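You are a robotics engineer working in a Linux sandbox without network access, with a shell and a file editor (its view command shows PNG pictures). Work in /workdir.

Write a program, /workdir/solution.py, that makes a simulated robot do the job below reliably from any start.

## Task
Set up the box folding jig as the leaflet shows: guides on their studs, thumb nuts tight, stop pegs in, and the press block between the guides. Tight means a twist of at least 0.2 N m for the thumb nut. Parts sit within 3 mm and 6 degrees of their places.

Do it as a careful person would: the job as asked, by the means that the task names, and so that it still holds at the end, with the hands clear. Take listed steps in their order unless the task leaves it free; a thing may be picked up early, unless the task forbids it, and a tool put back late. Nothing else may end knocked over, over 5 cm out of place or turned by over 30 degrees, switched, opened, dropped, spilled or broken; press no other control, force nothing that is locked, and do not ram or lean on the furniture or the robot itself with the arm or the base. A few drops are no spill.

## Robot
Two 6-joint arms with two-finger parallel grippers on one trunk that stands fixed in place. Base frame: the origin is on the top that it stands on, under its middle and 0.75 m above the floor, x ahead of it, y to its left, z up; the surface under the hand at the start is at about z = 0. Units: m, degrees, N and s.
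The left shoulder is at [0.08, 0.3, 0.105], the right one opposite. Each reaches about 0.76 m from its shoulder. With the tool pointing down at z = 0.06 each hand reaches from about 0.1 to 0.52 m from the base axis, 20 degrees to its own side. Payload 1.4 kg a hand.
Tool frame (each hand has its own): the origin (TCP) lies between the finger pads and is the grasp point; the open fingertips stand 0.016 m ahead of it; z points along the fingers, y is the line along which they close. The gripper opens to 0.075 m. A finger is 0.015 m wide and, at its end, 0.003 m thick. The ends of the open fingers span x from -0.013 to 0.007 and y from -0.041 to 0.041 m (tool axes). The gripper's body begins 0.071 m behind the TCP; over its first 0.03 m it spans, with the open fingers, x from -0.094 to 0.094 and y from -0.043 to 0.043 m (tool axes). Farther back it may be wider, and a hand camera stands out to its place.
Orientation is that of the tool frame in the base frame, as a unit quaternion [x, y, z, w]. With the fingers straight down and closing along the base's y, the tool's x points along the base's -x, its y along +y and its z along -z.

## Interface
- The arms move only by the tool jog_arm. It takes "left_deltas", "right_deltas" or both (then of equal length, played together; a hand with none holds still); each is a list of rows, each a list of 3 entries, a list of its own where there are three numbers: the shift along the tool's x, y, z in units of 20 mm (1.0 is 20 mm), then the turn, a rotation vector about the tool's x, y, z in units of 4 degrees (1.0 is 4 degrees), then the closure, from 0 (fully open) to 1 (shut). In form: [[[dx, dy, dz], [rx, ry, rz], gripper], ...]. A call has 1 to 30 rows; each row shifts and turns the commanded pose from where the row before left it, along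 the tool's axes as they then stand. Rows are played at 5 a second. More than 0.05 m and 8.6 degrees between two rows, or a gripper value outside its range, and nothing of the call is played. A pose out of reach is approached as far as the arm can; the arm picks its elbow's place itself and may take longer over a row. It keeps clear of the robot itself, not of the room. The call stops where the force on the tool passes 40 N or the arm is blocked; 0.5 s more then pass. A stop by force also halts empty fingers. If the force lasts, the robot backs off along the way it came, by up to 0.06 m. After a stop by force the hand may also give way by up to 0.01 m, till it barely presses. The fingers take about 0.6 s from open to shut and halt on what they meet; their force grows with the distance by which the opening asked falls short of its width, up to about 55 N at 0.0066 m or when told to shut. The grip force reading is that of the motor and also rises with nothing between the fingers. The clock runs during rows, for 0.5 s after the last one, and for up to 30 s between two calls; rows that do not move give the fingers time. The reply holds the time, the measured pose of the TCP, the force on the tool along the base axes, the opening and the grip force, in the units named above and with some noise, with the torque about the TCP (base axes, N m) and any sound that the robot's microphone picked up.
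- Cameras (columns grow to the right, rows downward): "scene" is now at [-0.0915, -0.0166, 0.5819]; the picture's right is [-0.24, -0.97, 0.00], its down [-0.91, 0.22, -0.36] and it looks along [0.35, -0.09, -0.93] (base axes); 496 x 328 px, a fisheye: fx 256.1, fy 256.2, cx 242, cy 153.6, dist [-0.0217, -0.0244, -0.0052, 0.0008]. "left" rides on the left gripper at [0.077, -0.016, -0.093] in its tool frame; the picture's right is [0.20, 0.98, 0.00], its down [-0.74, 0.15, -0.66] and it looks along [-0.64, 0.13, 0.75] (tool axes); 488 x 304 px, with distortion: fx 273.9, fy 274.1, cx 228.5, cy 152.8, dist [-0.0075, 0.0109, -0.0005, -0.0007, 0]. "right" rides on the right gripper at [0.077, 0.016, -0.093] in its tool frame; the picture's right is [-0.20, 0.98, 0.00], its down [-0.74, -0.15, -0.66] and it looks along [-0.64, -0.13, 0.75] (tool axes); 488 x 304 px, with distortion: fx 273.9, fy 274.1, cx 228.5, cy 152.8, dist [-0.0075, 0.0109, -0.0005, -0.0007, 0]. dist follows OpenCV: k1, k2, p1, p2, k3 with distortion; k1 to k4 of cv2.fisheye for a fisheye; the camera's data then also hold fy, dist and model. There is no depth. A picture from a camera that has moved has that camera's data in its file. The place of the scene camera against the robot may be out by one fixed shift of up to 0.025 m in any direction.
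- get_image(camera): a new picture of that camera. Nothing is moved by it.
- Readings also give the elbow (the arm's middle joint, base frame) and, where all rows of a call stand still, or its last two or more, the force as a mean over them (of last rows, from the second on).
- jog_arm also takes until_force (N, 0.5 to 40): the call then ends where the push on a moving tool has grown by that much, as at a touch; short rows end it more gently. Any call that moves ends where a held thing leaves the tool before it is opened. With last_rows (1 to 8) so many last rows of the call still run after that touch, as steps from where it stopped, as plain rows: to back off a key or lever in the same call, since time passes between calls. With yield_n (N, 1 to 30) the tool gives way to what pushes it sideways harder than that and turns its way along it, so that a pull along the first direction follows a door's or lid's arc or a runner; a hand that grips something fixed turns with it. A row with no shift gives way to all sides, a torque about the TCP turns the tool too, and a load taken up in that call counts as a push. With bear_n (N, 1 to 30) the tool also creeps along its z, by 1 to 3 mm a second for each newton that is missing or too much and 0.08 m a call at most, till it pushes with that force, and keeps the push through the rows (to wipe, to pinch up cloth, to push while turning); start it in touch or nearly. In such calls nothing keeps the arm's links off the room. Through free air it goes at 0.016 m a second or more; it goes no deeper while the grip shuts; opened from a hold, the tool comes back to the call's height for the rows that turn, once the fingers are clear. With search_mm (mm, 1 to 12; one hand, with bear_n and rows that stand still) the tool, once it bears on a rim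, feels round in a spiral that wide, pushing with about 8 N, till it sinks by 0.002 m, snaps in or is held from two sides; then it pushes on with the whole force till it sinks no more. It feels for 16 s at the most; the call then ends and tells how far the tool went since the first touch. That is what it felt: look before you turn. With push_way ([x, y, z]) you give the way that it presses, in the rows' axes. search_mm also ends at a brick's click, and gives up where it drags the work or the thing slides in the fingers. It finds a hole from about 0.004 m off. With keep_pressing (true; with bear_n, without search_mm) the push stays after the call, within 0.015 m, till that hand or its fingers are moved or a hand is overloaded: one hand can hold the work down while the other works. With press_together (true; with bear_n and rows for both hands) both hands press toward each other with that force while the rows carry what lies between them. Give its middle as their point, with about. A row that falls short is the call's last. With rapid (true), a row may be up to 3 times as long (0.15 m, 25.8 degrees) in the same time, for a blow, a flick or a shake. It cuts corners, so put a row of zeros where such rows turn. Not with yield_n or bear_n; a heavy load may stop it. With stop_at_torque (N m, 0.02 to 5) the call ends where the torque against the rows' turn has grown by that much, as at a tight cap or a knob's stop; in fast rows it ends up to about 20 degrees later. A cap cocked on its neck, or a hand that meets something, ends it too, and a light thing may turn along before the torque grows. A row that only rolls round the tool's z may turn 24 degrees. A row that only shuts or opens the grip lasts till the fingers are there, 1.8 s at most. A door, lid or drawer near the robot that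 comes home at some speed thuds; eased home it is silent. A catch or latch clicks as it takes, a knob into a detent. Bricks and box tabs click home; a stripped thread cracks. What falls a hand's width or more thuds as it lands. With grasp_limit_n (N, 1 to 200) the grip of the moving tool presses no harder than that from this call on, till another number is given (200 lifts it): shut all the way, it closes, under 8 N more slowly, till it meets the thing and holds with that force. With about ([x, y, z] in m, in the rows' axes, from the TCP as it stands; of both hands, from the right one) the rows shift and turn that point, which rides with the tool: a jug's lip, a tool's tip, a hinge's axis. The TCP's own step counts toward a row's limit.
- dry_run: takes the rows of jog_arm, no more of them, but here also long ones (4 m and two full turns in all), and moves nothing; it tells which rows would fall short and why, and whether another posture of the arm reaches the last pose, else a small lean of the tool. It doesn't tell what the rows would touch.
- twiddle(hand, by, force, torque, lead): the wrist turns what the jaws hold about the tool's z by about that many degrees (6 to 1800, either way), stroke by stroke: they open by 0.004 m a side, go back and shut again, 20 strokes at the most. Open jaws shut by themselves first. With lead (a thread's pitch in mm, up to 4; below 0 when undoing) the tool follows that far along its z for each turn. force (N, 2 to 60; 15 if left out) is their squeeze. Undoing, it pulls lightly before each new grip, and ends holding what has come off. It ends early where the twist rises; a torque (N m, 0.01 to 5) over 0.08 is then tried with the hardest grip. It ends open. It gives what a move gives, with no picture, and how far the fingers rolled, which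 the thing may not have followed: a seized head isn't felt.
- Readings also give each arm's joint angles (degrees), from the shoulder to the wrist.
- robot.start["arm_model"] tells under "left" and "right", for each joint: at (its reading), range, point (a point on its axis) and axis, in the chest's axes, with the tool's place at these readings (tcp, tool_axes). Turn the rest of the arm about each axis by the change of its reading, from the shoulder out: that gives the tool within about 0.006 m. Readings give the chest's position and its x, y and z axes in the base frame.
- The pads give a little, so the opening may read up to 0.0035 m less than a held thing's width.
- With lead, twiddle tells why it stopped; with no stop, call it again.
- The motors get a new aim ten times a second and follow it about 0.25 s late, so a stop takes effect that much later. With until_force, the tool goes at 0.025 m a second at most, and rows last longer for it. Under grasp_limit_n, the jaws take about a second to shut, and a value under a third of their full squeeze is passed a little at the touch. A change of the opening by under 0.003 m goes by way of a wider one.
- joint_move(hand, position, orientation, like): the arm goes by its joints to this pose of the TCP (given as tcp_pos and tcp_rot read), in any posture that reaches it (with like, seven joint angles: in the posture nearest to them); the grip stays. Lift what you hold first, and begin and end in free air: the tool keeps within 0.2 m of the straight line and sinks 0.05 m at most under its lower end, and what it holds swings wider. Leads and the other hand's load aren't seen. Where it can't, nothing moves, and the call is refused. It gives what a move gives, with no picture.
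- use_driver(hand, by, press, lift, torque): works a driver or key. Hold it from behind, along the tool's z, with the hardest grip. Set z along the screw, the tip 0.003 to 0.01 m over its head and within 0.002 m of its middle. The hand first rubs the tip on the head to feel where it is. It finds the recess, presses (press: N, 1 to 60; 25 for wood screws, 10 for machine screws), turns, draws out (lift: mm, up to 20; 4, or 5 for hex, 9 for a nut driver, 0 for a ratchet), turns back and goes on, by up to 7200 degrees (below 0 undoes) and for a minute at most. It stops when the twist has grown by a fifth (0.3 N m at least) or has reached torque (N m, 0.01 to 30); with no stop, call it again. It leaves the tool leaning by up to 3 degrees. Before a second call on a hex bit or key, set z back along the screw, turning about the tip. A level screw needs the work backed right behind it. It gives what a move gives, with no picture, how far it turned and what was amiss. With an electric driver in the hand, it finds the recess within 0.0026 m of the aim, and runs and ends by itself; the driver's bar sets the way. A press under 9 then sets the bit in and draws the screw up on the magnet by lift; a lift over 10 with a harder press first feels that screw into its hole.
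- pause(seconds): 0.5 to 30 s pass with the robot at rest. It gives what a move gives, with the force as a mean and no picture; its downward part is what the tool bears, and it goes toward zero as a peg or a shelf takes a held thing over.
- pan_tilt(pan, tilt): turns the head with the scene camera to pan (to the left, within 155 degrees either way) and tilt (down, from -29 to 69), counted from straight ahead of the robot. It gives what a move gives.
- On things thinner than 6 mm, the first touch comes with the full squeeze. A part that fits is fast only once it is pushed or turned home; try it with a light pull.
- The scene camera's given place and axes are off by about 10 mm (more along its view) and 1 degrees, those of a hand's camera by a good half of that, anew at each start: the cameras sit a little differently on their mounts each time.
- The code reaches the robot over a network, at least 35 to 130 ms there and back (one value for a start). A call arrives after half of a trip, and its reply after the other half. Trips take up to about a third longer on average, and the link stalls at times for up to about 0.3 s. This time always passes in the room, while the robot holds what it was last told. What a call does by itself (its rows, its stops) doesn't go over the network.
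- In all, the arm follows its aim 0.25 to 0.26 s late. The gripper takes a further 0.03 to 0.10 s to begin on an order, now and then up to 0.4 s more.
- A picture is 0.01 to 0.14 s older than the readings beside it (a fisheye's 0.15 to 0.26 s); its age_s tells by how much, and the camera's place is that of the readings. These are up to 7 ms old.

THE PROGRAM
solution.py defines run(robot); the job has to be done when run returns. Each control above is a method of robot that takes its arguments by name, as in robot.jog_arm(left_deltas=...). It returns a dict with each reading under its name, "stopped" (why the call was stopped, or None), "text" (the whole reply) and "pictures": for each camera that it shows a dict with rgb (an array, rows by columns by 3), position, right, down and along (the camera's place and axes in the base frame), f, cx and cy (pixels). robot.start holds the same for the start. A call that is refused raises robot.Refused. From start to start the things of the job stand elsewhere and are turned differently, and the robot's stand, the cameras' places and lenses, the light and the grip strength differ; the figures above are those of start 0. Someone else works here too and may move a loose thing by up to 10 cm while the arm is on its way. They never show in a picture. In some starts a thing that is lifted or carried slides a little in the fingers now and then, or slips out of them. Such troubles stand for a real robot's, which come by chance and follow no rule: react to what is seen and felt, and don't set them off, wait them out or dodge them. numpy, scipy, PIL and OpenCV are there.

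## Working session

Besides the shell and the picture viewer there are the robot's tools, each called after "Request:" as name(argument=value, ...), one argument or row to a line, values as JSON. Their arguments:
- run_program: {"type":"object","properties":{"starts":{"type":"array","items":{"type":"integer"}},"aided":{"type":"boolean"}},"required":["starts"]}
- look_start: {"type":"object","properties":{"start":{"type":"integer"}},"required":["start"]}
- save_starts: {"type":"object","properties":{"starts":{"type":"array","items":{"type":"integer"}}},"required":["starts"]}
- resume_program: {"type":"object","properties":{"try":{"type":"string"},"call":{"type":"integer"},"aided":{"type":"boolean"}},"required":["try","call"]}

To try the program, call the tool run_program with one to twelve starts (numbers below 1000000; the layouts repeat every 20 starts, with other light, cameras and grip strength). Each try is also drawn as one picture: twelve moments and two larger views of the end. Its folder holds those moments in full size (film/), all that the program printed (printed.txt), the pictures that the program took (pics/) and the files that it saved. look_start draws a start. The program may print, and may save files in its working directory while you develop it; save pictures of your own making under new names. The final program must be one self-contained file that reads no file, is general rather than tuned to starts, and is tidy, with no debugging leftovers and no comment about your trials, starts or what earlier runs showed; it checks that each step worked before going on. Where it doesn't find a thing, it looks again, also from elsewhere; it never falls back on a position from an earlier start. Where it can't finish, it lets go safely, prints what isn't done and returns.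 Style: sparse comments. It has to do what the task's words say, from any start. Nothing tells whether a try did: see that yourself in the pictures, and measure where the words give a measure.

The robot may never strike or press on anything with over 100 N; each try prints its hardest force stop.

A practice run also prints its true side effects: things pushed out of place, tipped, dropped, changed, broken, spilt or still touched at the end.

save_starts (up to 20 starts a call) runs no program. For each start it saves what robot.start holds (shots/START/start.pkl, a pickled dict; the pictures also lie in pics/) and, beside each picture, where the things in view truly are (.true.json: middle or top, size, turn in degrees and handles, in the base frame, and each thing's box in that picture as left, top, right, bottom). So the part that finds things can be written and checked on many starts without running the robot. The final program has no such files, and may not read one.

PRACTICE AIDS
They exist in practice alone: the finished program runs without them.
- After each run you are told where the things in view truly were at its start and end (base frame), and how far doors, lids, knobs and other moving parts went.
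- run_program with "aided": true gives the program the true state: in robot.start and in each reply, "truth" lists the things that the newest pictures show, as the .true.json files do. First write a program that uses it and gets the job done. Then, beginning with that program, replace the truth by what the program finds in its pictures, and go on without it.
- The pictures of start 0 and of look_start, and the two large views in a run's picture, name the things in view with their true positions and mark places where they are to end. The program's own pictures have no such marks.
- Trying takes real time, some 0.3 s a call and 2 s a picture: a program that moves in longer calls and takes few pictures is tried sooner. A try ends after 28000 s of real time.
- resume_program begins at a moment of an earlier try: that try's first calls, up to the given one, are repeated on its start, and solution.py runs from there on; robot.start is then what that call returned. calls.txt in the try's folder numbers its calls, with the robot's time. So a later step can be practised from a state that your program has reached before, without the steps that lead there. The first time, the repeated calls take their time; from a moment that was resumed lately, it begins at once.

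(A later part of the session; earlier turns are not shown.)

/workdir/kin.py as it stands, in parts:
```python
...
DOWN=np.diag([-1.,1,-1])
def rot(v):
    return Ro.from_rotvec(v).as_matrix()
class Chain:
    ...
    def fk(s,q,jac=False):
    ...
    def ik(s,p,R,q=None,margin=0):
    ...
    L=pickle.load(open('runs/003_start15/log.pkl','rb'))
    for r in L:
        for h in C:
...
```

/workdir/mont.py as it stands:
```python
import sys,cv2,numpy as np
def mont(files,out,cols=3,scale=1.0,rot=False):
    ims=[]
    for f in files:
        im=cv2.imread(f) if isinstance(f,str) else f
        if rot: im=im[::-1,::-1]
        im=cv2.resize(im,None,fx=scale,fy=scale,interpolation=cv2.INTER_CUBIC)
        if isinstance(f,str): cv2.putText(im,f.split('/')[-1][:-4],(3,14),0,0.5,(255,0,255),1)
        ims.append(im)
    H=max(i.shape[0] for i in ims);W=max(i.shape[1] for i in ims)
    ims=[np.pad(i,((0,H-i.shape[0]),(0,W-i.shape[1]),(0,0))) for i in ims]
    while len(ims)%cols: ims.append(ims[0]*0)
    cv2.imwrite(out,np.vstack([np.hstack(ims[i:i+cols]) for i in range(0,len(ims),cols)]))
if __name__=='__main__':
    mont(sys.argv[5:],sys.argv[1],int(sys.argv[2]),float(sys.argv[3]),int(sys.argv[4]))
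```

```bash
cd /workdir; python3 -c "
import pickle
L=pickle.load(open('runs/003_start15/log.pkl','rb'))
r=L[3]
print({k:v for k,v in r.items() if k not in('pictures','truth')}); print({k:v for k,v in r['pictures']['left'].items() if k!='rgb'}); print(r['truth'])
"; sed -i 's/    for r in L:/    for r in []:/' kin.py; python3 kin.py
```

```text
{'stopped': None, 'text': 'taken', 'taken': ''}
{'position': array([0.3462, 0.2284, 0.2494]), 'right': array([-0.1951,  0.9797, -0.0458]), 'down': array([0.6624, 0.166 , 0.7305]), 'along': array([ 0.7234,  0.1121, -0.6813]), 'f': 273.9, 'cx': 228.5, 'cy': 152.8, 'fy': 274.1, 'dist': array([-0.0075,  0.0109, -0.0005, -0.0007,  0.    ]), 'model': 'radial', 'age_s': 0.053}
[{'name': 'blue guide', 'centre': [0.433, 0.266, 0.03], 'size': [0.058, 0.068, 0.044], 'yaw': -86.0, 'tilt': 0, 'foot_top_z': [0.008, 0.052]}, {'name': 'blue guide', 'centre': [0.433, 0.363, 0.03], 'size': [0.058, 0.068, 0.044], 'yaw': -96.0, 'tilt': 0, 'foot_top_z': [0.008, 0.052]}, {'name': 'yellow guide', 'centre': [0.308, 0.264, 0.03], 'size': [0.042, 0.068, 0.044], 'yaw': -93.0, 'tilt': 0, 'foot_top_z': [0.008, 0.052]}, {'name': 'yellow guide', 'centre': [0.308, 0.367, 0.03], 'size': [0.042, 0.068, 0.044], 'yaw': -83.0, 'tilt': 0, 'foot_top_z': [0.008, 0.052]}, {'name': 'stop peg', 'centre': [0.25, -0.172, 0.032], 'size': [0.016, 0.016, 0.041], 'yaw': 90.0, 'tilt': 0, 'foot_top_z': [0.011, 0.052]}, {'name': 'stop peg', 'centre': [0.25, -0.238, 0.032], 'size': [0.016, 0.016, 0.041], 'yaw': 90.0, 'tilt': 0, 'foot_top_z': [0.011, 0.052]}, {'name': 'wooden press block', 'centre': [0.435, -0.205, 0.041], 'size': [0.137, 0.119, 0.066], 'yaw': -90.0, 'tilt': 0, 'foot_top_z': [0.008, 0.074]}, {'name': 'thumb nut', 'centre': [0.317, -0.132, 0.016], 'size': [0.026, 0.026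, 0.016], 'yaw': 90.0, 'tilt': 0, 'foot_top_z': [0.008, 0.024]}, {'name': 'thumb nut', 'centre': [0.317, -0.184, 0.016], 'size': [0.026, 0.026, 0.016], 'yaw': 90.0, 'tilt': 0, 'foot_top_z': [0.008, 0.024]}, {'name': 'thumb nut', 'centre': [0.317, -0.236, 0.016], 'size': [0.026, 0.026, 0.016], 'yaw': 90.0, 'tilt': 0, 'foot_top_z': [0.008, 0.024]}, {'name': 'thumb nut', 'centre': [0.317, -0.288, 0.016], 'size': [0.026, 0.026, 0.016], 'yaw': 90.0, 'tilt': 0, 'foot_top_z': [0.008, 0.024]}, {'name': 'jig plate', 'centre': [0.365, 0.055, 0.025], 'size': [0.287, 0.269, 0.033], 'yaw': -90.0, 'tilt': 0, 'foot_top_z': [0.008, 0.041]}, {'name': 'white parts board', 'centre': [0.365, 0.055, 0.01], 'size': [0.74, 0.32, 0.02], 'yaw': -90.0, 'tilt': 0, 'foot_top_z': [0.0, 0.02]}, {'name': 'jig leaflet', 'centre': [0.622, 0.055, 0.133], 'size': [0.42, 0.193, 0.265], 'yaw': -90.0, 'tilt': 0, 'foot_top_z': [0.0, 0.265]}]
0 [(0.02, 0.08, 0.465), (0.035, 0.08, 0.455), (0.05, 0.08, 0.45), (0.065, 0.08, 0.44), (0.08, 0.08, 0.425), (0.1, 0.08, 0.41), (0.12, 0.08, 0.39), (0.15, 0.105, 0.345)]
5 [(0.02, 0.08, 0.485), (0.035, 0.08, 0.48), (0.05, 0.08, 0.475), (0.065, 0.08, 0.465), (0.08, 0.08, 0.455), (0.1, 0.08, 0.44), (0.12, 0.08, 0.425), (0.15, 0.09, 0.39)]
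10 [(0.02, 0.08, 0.505), (0.035, 0.08, 0.5), (0.05, 0.08, 0.495), (0.065, 0.08, 0.49), (0.08, 0.08, 0.48), (0.1, 0.08, 0.47), (0.12, 0.08, 0.455), (0.15, 0.08, 0.425)]
20 [(0.02, 0.08, 0.55), (0.035, 0.08, 0.545), (0.05, 0.08, 0.54), (0.065, 0.08, 0.535), (0.08, 0.08, 0.525), (0.1, 0.08, 0.52), (0.12, 0.08, 0.505), (0.15, 0.08, 0.49)]
30 [(0.02, 0.08, 0.595), (0.035, 0.08, 0.59), (0.05, 0.08, 0.585), (0.065, 0.08, 0.58), (0.08, 0.08, 0.575), (0.1, 0.08, 0.565), (0.12, 0.08, 0.555), (0.15, 0.08, 0.535)]
45 [(0.02, 0.125, 0.66), (0.035, 0.12, 0.655), (0.05, 0.11, 0.65), (0.065, 0.1, 0.645), (0.08, 0.085, 0.64), (0.1, 0.08, 0.635), (0.12, 0.08, 0.625), (0.15, 0.08, 0.61)]
```

```bash
cd /workdir; cat > dev0.py <<'E'
import numpy as np, pickle
from scipy.spatial.transform import Rotation as Ro
from kin import *
class D:
    def __init__(s,robot):
        s.r=robot; s.st=dict(robot.start); s.LOG=[]; s.g={'left':0.,'right':0.}
    def pose(s,h): return np.array(s.st[h+'_tcp_pos']), Ro.from_quat(s.st[h+'_tcp_rot']).as_matrix()
    def move(s,h,p,R,g=None,step=0.025,**kw):
        p=np.array(p,float)
        if g is not None: s.g[h]=g
        p0,R0=s.pose(h)
        rv=Ro.from_matrix(R0.T@R).as_rotvec()
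        n=int(min(30,max(2,np.ceil(np.linalg.norm(p-p0)/step),np.ceil(np.degrees(np.linalg.norm(rv))/6))))
        rows=[];Rc=R0
        for i in range(n):
            rows.append([list(Rc.T@(p-p0)/n/0.02),list(np.degrees(rv)/n/4),s.g[h]])
            Rc=Rc@Ro.from_rotvec(rv/n).as_matrix()
        r=s.r.jog_arm(**{h+'_deltas':rows},**kw)
        s.st.update(r)
        p1,R1=s.pose(h)
        print(h,'aim',p,'err mm',np.round((p1-p)*1000,1),'deg',np.round(np.degrees(Ro.from_matrix(R1@R.T).as_rotvec()),2),r['stopped'],r['time_s'],[l for l in r['text'].split('\n') if 'reach' in l])
        return r
    def pic(s,c):
        s.st.update(s.r.pause(seconds=0.5))
        r=s.r.get_image(camera=c)
        e={k:v for k,v in s.st.items() if k not in('pictures','text','truth')}; e['cam']=c; e['pic']=r['pictures'][c]; e['truth']=r.get('truth')
        s.LOG.append(e); return e
    def save(s): pickle.dump(s.LOG,open('log.pkl','wb'))
def ori(tilt=0,az=0,yaw=None):
    """tilt: fingers lean outward along azimuth az; yaw: heading of the hand"""
    if yaw is None: yaw=az
    a=np.radians(az)
    return rot(np.radians(tilt)*np.array([np.sin(a),-np.cos(a),0]))@rot([0,0,np.radians(yaw)])@DOWN
E
cat > solution.py <<'E'
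import sys; sys.path.insert(0,'/workdir')
from dev0 import *
def run(robot):
    d=D(robot)
    d.move('left',[0.36,0.27,0.14],ori(20),g=1)
    d.move('left',[0.42,0.2,0.2],ori(45))
    for y in (0.2,0.1,0.0,-0.08):
        for x,z in ((0.53,0.27),(0.48,0.17)):
            if y<0.05: x-=0.03
            d.move('left',[x,y,z],ori(45)); d.pic('left')
    d.move('left',[0.35,0.3,0.15],ori(10))
    d.move('right',[0.36,-0.27,0.14],ori(20),g=1)
    for y in (-0.12,-0.06,0.0):
        for x,z in ((0.5,0.14),(0.56,0.25)):
            d.move('right',[x,y,z],ori(40)); d.pic('right')
    d.save()
E
```

```text
(no output)
```

Request:
run_program(
  starts=[7],
  aided=true,
)

```text
start 7: the program ran to its end; ended at 49 s after 46 calls; force stops 0; side effects: none; picture: runs/004_start7/film.png
truly, at the start (base frame, m): blue guide middle [0.438, 0.255, 0.03], turned -87.0 degrees; blue guide middle [0.433, 0.363, 0.03], turned -96.0 degrees; yellow guide middle [0.308, 0.264, 0.03], turned -93.0 degrees; yellow guide middle [0.308, 0.367, 0.03], turned -83.0 degrees; stop peg middle [0.25, -0.172, 0.032], turned 90.0 degrees; stop peg middle [0.25, -0.238, 0.032], turned 90.0 degrees; wooden press block middle [0.435, -0.205, 0.041], turned -90.0 degrees; thumb nut middle [0.317, -0.132, 0.016], turned 90.0 degrees; thumb nut middle [0.317, -0.184, 0.016], turned 90.0 degrees; thumb nut middle [0.317, -0.236, 0.016], turned 90.0 degrees; thumb nut middle [0.317, -0.288, 0.016], turned 90.0 degrees; jig plate middle [0.365, 0.055, 0.025], turned -90.0 degrees; white parts board middle [0.365, 0.055, 0.01], turned -90.0 degrees; jig leaflet middle [0.622, 0.055, 0.133], turned -90.0 degrees
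truly, at the end (base frame, m): blue guide middle [0.438, 0.255, 0.03], turned -87.0 degrees; blue guide middle [0.433, 0.363, 0.03], turned -96.0 degrees; yellow guide middle [0.308, 0.264, 0.03], turned -93.0 degrees; yellow guide middle [0.308, 0.367, 0.03], turned -83.0 degrees; stop peg middle [0.25, -0.172, 0.032], turned 90.0 degrees; stop peg middle [0.25, -0.238, 0.032], turned 90.0 degrees; wooden press block middle [0.435, -0.205, 0.041], turned -90.0 degrees; thumb nut middle [0.317, -0.132, 0.016], turned 90.0 degrees; thumb nut middle [0.317, -0.184, 0.016], turned 90.0 degrees; thumb nut middle [0.317, -0.236, 0.016], turned 90.0 degrees; jig leaflet middle [0.622, 0.055, 0.133], turned -90.0 degrees; jig plate middle [0.365, 0.055, 0.025], turned -90.0 degrees; white parts board middle [0.365, 0.055, 0.01], turned -90.0 degrees; blue pastry board middle [0.575, 0.105, 0.599], turned -90.0 degrees; gift tin middle [0.575, 0.105, 0.612], turned -90.0 degrees; purple macaron middle [0.503, -0.04, 0.613], turned 90.0 degrees
  2.51 -1.06] None 1.4 []
left aim [0.42 0.2  0.2 ] err mm [ 2.2  1.  -3.9] deg [ 0.96  0.08 -0.22] None 3.0 []
left aim [0.53 0.2  0.27] err mm [ 0.   4.6 19.1] deg [-0.56 -4.44  2.25] None 5.0 []
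left aim [0.48 0.2  0.17] err mm [ -4.4   6.3 -14.9] deg [1.57 4.14 0.4 ] None 8.0 []
left aim [0.53 0.1  0.27] err mm [ 0.7 -9.8 32.6] deg [-3.53 -6.49 -2.58] None 11.2 []
left aim [0.48 0.1  0.17] err mm [ -7.6   3.9 -22.4] deg [2.47 4.87 0.03] None 14.1 []
left aim [0.5  0.   0.27] err mm [-1.5 18.4  2. ] deg [-2.98 -4.29  0.01] None 17.0 ["left hand out of reach, approached as far as the arm can: row 6 (row 6: the arm can't take that pose from this posture; short by 0.011 m and 0.0 degrees)"]
left aim [0.45 0.   0.17] err mm [ -3.2   5.5 -21.1] deg [ 3.16  4.14 -0.43] None 19.7 []
left aim [ 0.5  -0.08  0.27] err mm [-25.2  42.3 -35.2] deg [-2.88 -2.69  0.05] None 22.2 ["left hand out of reach, approached as far as the arm can: row 4 (row 4: the arm can't take that pose from this posture; short by 0.017 m and 0.0 degrees)"]
left aim [ 0.45 -0.08  0.17] err mm [ -5.9   3.5 -16. ] deg [ 2.43  2.55 -0.48] None 24.8 []
left aim [0.35 0.3  0.15] err mm [10.4 -3.8 -6.7] deg [ 0.16 -2.98  2.09] None 29.7 []
right aim [ 0.36 -0.27  0.14] err mm [-4.7  0.3 -0.8] deg [0.61 2.17 1.15] None 31.1 []
right aim [ 0.5  -0.12  0.14] err mm [-4.3 -8.   0.4] deg [-0.8   0.12  0.2 ] None 33.5 []
right aim [ 0.56 -0.12  0.25] err mm [ -4.4   5.9 -34.9] deg [-1.01 -0.13 -1.59] stopped in row 6 (right hand): the arm was blocked; the commanded pose is now the measured one 37.0 ["right hand out of reach, approached as far as the arm can: row 5 (row 5: the arm can't take that pose from this posture; short by 0.004 m and 0.0 degrees)"]
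right aim [ 0.5  -0.06  0.14] err mm [-0.1 -1.2  6.7] deg [0.18 0.01 1.53] None 39.8 []
right aim [ 0.56 -0.06  0.25] err mm [-20.2   4.4 -58.5] deg [-0.49  1.1  -0.67] stopped in row 5 (right hand): the arm was blocked; the commanded pose is now the measured one 42.8 ["right hand out of reach, approached as far as the arm can: row 4 (row 4: the arm can't take that pose from this posture; short by 0.021 m and 1.0 degrees)"]
right aim [0.5  0.   0.14] err mm [ 2.1  2.6 18.2] deg [ 1.22 -1.22  1.66] None 45.3 []
right aim [0.56 0.   0.25] err mm [-38.3   7.4 -61. ] deg [ 1.91 -2.6   0.45] None 47.5 ["right hand out of reach, approached as far as the arm can: row 2 (row 2: the arm can't take that pose from this posture; short by 0.019 m and 1.0 degrees)"]
```

```bash
cd /workdir/runs/004_start7/pics; ls *.png | tr '\n' ' '; python3 /workdir/mont.py /tmp/a.png 3 1 1 $(ls 0*_left.png 0*_right.png | grep -v ^000)
```

```text
000_left.png 000_right.png 000_scene.png 006_left.png 009_left.png 013_left.png 016_left.png 020_left.png 023_left.png 027_left.png 030_left.png 037_right.png 040_right.png 044_right.png 047_right.png 051_right.png 054_right.png 
```

View /tmp/a.png

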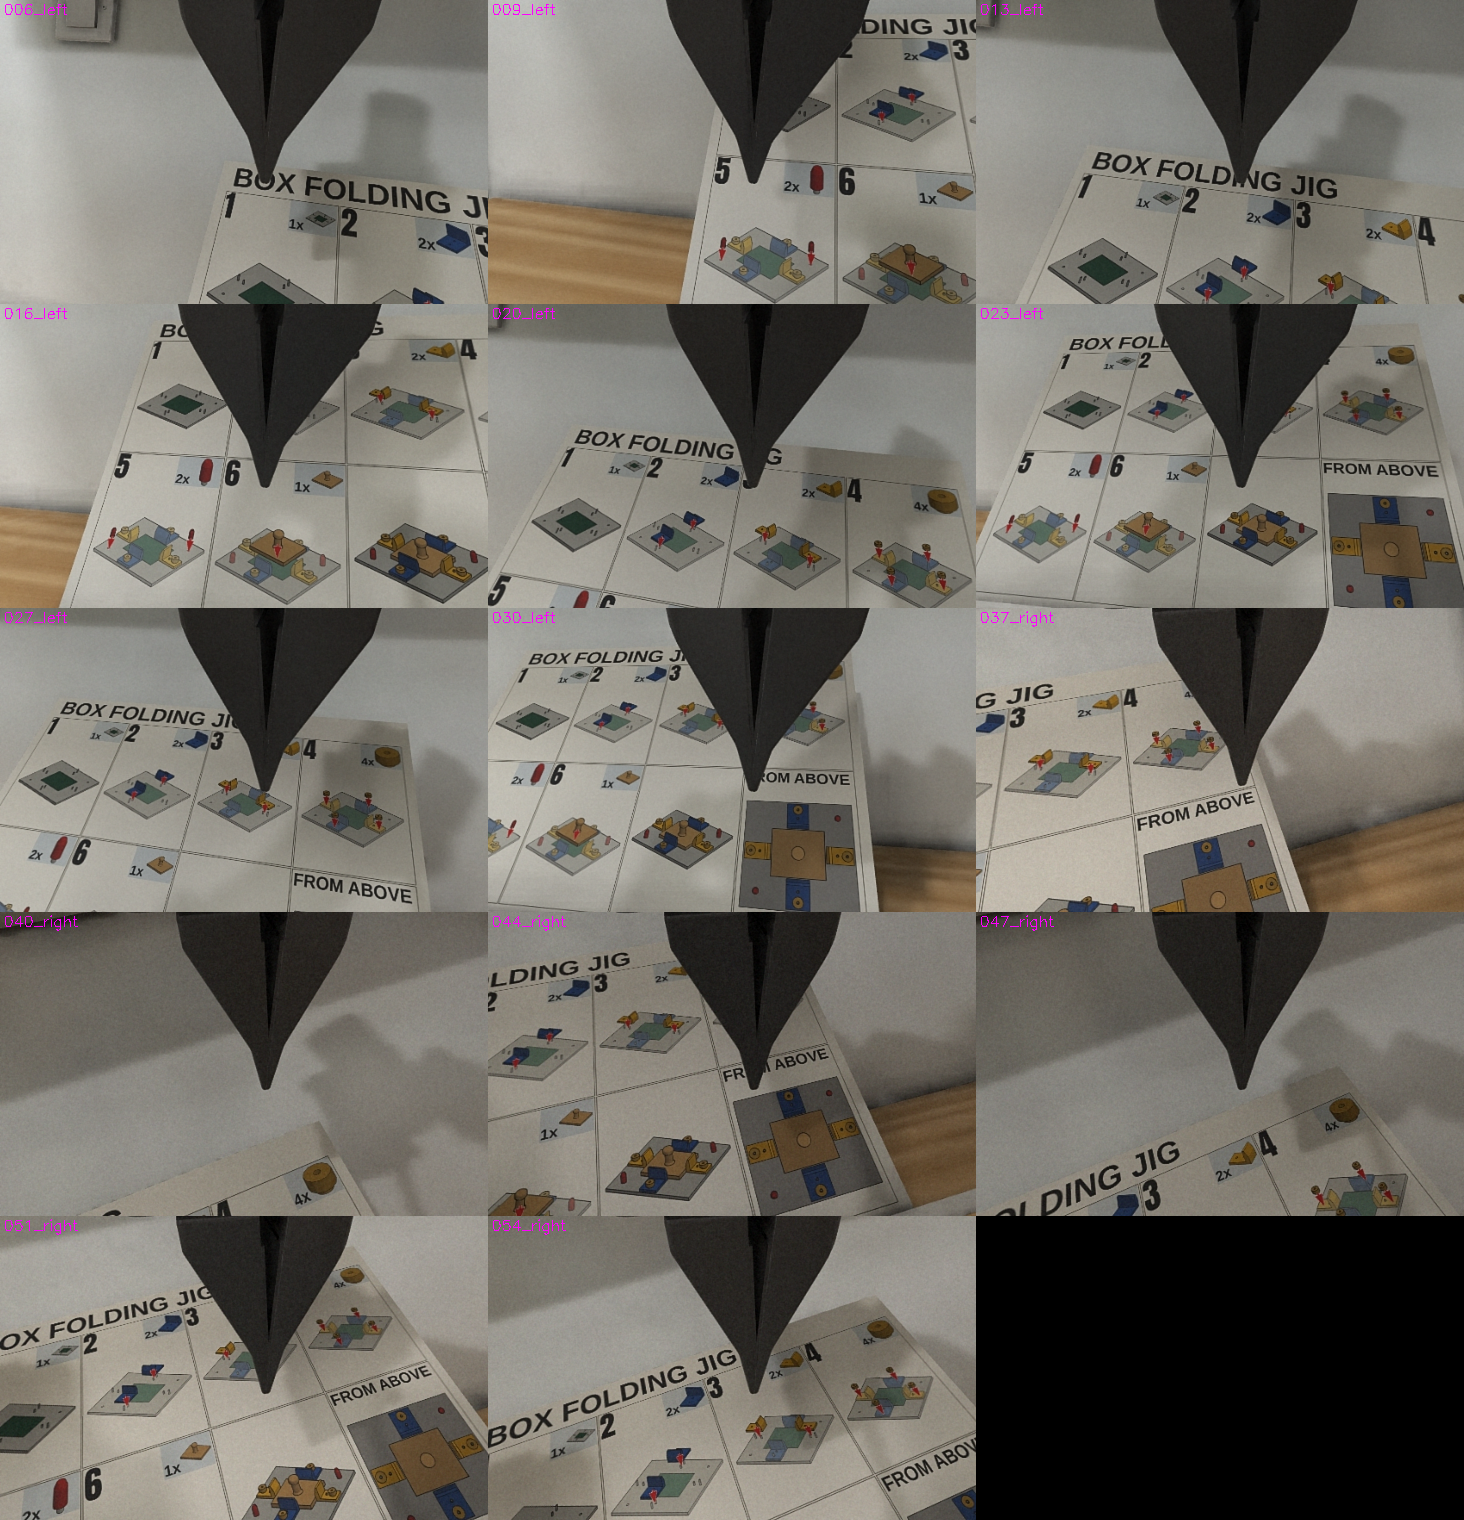

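```bash
cd /workdir/runs/004_start7/pics; python3 -c "
import cv2,numpy as np
a=cv2.imread('044_right.png')[::-1,::-1][130:304,100:410]
b=cv2.imread('016_left.png')[::-1,::-1][130:304,85:395]
c=cv2.imread('009_left.png')[::-1,::-1][20:194,178:488]
d=cv2.imread('030_left.png')[::-1,::-1][130:304,100:410]
o=np.vstack([np.hstack([a,b]),np.hstack([c,d])])
cv2.imwrite('/tmp/a.png',cv2.resize(o,None,fx=2.7,fy=2.7,interpolation=cv2.INTER_CUBIC))
"
```

```text
(no output)
```

View /tmp/a.png

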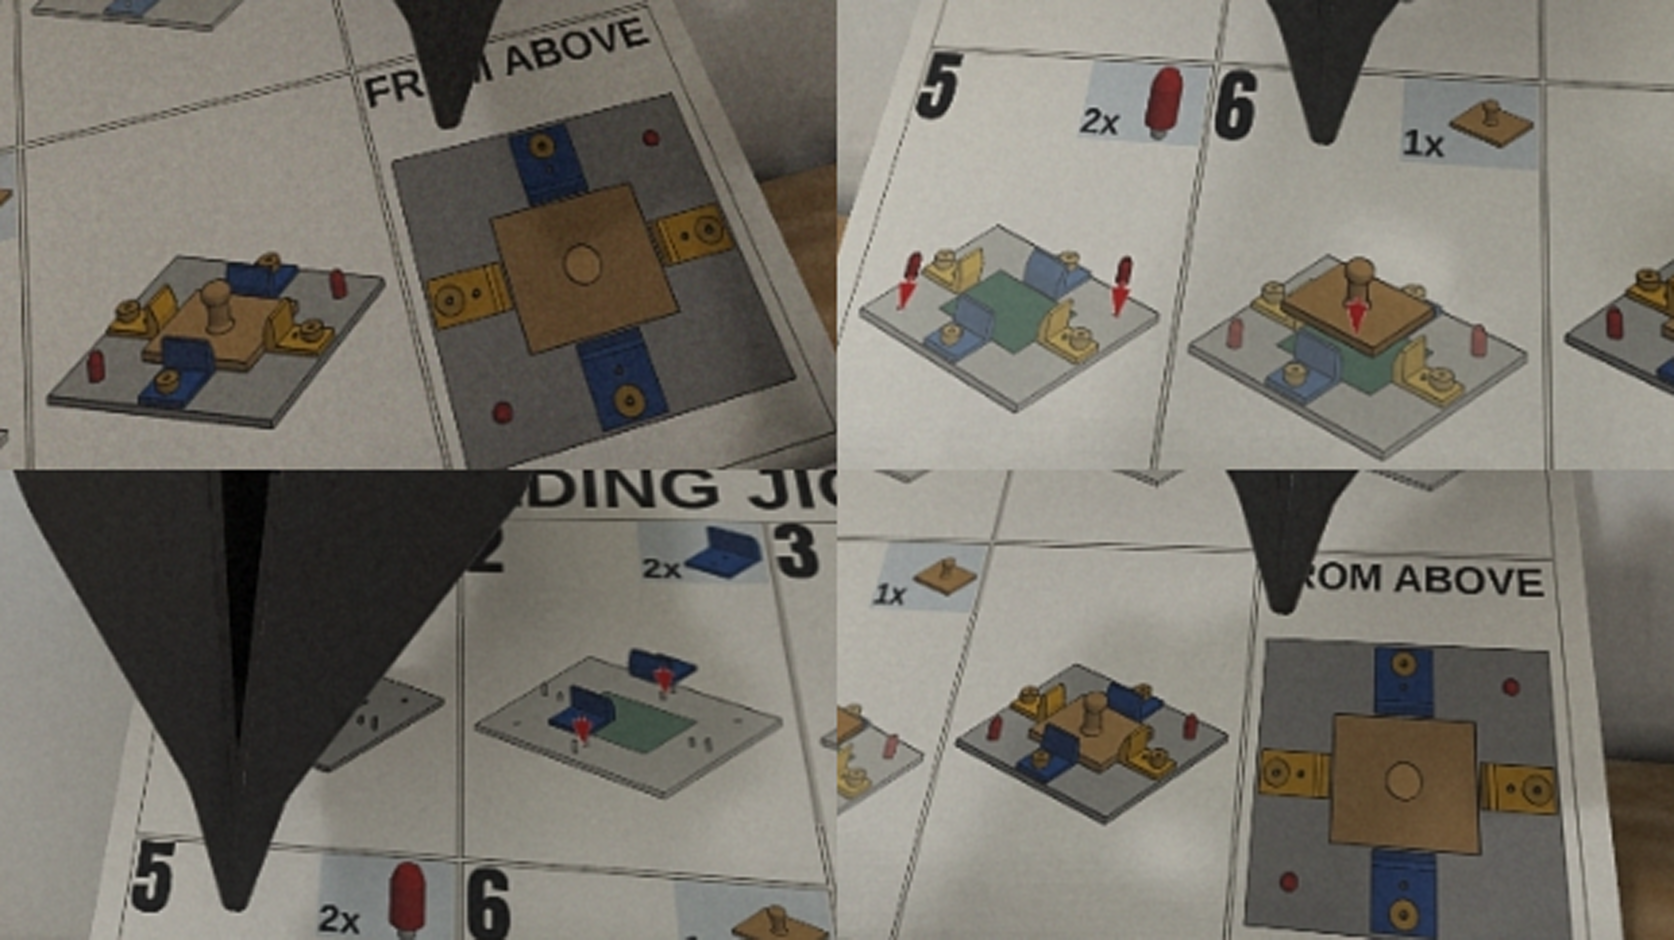

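```bash
cd /workdir; cat > dev0.py <<'E'
import numpy as np, pickle
from scipy.spatial.transform import Rotation as Ro
from kin import *
class D:
    def __init__(s,robot):
        s.r=robot; s.st=dict(robot.start); s.LOG=[]; s.g={'left':0.,'right':0.}
        s.C={h:Chain(s.st['arm_model'][h],np.array(s.st['chest position'])) for h in s.g}
        s.cmd={h:s.pose(h) for h in s.g}; s.tag=''
        s.model=s.st['arm_model']
    def pose(s,h): return np.array(s.st[h+'_tcp_pos']), Ro.from_quat(s.st[h+'_tcp_rot']).as_matrix()
    def q(s,h): return np.radians(np.array(s.st[h+'_joint angles'])[s.C[h].k])
    def note(s,r,h):
        s.st.update(r)
        e={k:v for k,v in s.st.items() if k not in('pictures','truth','arm_model')}; e['cmd']=s.cmd[h]; e['hand']=h; e['tag']=s.tag; e['truth']=r.get('truth')
        s.LOG.append(e)
    def jm(s,h,p,R):
        r=s.r.joint_move(hand=h,position=list(map(float,p)),orientation=list(Ro.from_matrix(R).as_quat()))
        s.cmd[h]=(np.array(p,float),R); s.note(r,h); return r
    def move(s,h,p,R,g=None,step=0.025,quiet=False,nmin=1,**kw):
        p=np.array(p,float)
        if g is not None: s.g[h]=g
        p0,R0=s.cmd[h]
        rv=Ro.from_matrix(R0.T@R).as_rotvec()
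        n=int(min(30,max(nmin,np.ceil(np.linalg.norm(p-p0)/step),np.ceil(np.degrees(np.linalg.norm(rv))/6))))
        rows=[];Rc=R0
        for i in range(n):
            rows.append([list(Rc.T@(p-p0)/n/0.02),list(np.degrees(rv)/n/4),s.g[h]])
            Rc=Rc@Ro.from_rotvec(rv/n).as_matrix()
        r=s.r.jog_arm(**{h+'_deltas':rows},**kw)
        s.cmd[h]=(p,R); s.note(r,h)
        p1,R1=s.pose(h)
        bad=[l for l in r['text'].split('\n') if 'reach' in l]
        if not quiet or bad or r['stopped']: print(h,'aim',np.round(p,4),'err mm',np.round((p1-p)*1000,1),'deg',np.round(np.degrees(Ro.from_matrix(R1@R.T).as_rotvec()),2),r['stopped'],r['time_s'],r[h+'_wrist_force'],bad)
        if bad or r['stopped']: s.cmd[h]=s.pose(h)
        return r
    def pic(s,c,h=None):
        s.note(s.r.pause(seconds=0.5),h or c)
        r=s.r.get_image(camera=c)
        e=s.LOG[-1]; e['cam']=c; e['pic']=r['pictures'][c]; e['truth']=r.get('truth')
        return e
    def save(s): pickle.dump((s.model,s.LOG),open('log.pkl','wb'))
def ori(tilt=0,az=0,yaw=None):
    """tilt: fingers lean outward along azimuth az; yaw: heading of the hand"""
    if yaw is None: yaw=az
    a=np.radians(az)
    return rot(np.radians(tilt)*np.array([np.sin(a),-np.cos(a),0]))@rot([0,0,np.radians(yaw)])@DOWN
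E
cat > solution.py <<'E'
import sys; sys.path.insert(0,'/workdir')
from dev0 import *
def run(robot):
    d=D(robot); h='left'; c=d.C[h]
    print(robot.dry_run(left_deltas=[[[0,0,0],[0,0,0],0]])['text'])
    p=np.array([0.345,0.06,0.10]); R=ori(0,0,0)
    print(d.jm(h,p,R)['text'])
    d.move(h,p,R,g=1,nmin=4)
    q0,_=c.ik(p,R)
    for j in range(6):
        d.tag=f'j{j}'
        st=[0.25,0.25,0.25,0.6,0.6,0.6][j]
        seq=list(range(1,9))+list(range(7,-9,-1))+list(range(-7,1))
        for i,k in enumerate(seq):
            q=q0.copy(); q[j]+=np.radians(st*k)
            d.move(h,*c.fk(q),quiet=True)
            if i%2==1: d.pic(h)
    d.save()
E
```

```text
(no output)
```

Request:
run_program(
  starts=[7],
)

```text
start 7: the program ran to its end; ended at 263 s after 387 calls; force stops 0; side effects: none; picture: runs/005_start7/film.png
truly, at the start (base frame, m): blue guide middle [0.438, 0.255, 0.03], turned -87.0 degrees; blue guide middle [0.433, 0.363, 0.03], turned -96.0 degrees; yellow guide middle [0.308, 0.264, 0.03], turned -93.0 degrees; yellow guide middle [0.308, 0.367, 0.03], turned -83.0 degrees; stop peg middle [0.25, -0.172, 0.032], turned 90.0 degrees; stop peg middle [0.25, -0.238, 0.032], turned 90.0 degrees; wooden press block middle [0.435, -0.205, 0.041], turned -90.0 degrees; thumb nut middle [0.317, -0.132, 0.016], turned 90.0 degrees; thumb nut middle [0.317, -0.184, 0.016], turned 90.0 degrees; thumb nut middle [0.317, -0.236, 0.016], turned 90.0 degrees; thumb nut middle [0.317, -0.288, 0.016], turned 90.0 degrees; jig plate middle [0.365, 0.055, 0.025], turned -90.0 degrees; white parts board middle [0.365, 0.055, 0.01], turned -90.0 degrees; jig leaflet middle [0.622, 0.055, 0.133], turned -90.0 degrees
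truly, at the end (base frame, m): blue guide middle [0.438, 0.255, 0.03], turned -87.0 degrees; blue guide middle [0.433, 0.363, 0.03], turned -96.0 degrees; yellow guide middle [0.308, 0.264, 0.03], turned -93.0 degrees; stop peg middle [0.25, -0.172, 0.032], turned 90.0 degrees; stop peg middle [0.25, -0.238, 0.032], turned 90.0 degrees; wooden press block middle [0.435, -0.205, 0.041], turned -90.0 degrees; thumb nut middle [0.317, -0.132, 0.016], turned 90.0 degrees; thumb nut middle [0.317, -0.184, 0.016], turned 90.0 degrees; thumb nut middle [0.317, -0.236, 0.016], turned 90.0 degrees; thumb nut middle [0.317, -0.288, 0.016], turned 90.0 degrees; jig plate middle [0.365, 0.055, 0.025], turned -90.0 degrees; white parts board middle [0.365, 0.055, 0.01], turned -90.0 degrees; jig leaflet middle [0.622, 0.055, 0.133], turned -90.0 degrees
every row is in reach
time_s: 1.2
left_tcp_pos: [0.3337, 0.0605, 0.1037]
left_tcp_rot: [0.029, 1.0, -0.007, -0.011]
left_wrist_force: [-4.4, 1.8, -1.4]
left_torque: [0.0, 0.05, -0.03]
left_width: 0.075
left_grip_force: 0.0
left_joint angles: [36.7, 29.3, 0.0, 72.7, 78.5, 88.7, 33.5]
left_elbow: [0.1799, 0.211, 0.3351]
right_tcp_pos: [0.3965, -0.2926, 0.1275]
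right_tcp_rot: [0.005, 1.0, 0.01, -0.017]
right_wrist_force: [0.4, -0.7, 0.3]
right_torque: [0.0, -0.03, 0.01]
right_width: 0.075
right_grip_force: 0.1
right_joint angles: [0.5, 26.4, 0.0, 71.7, 83.7, 88.8, 1.1]
right_elbow: [0.1971, -0.299, 0.3408]
chest position: [0.0002, 0.0, 0.1049]
chest axes: [[1.0, -0.0001, 0.0], [0.0001, 1.0, 0.0], [0.0, 0.0, 1.0]]
head pan, tilt: [-4.8, 44.7]
left aim [0.345 0.06  0.1  ] err mm [-6.9  0.3  4.6] deg [-0.8   0.69 -1.03] None 3.0 [-4.2, 2.9, -1.5] []
```

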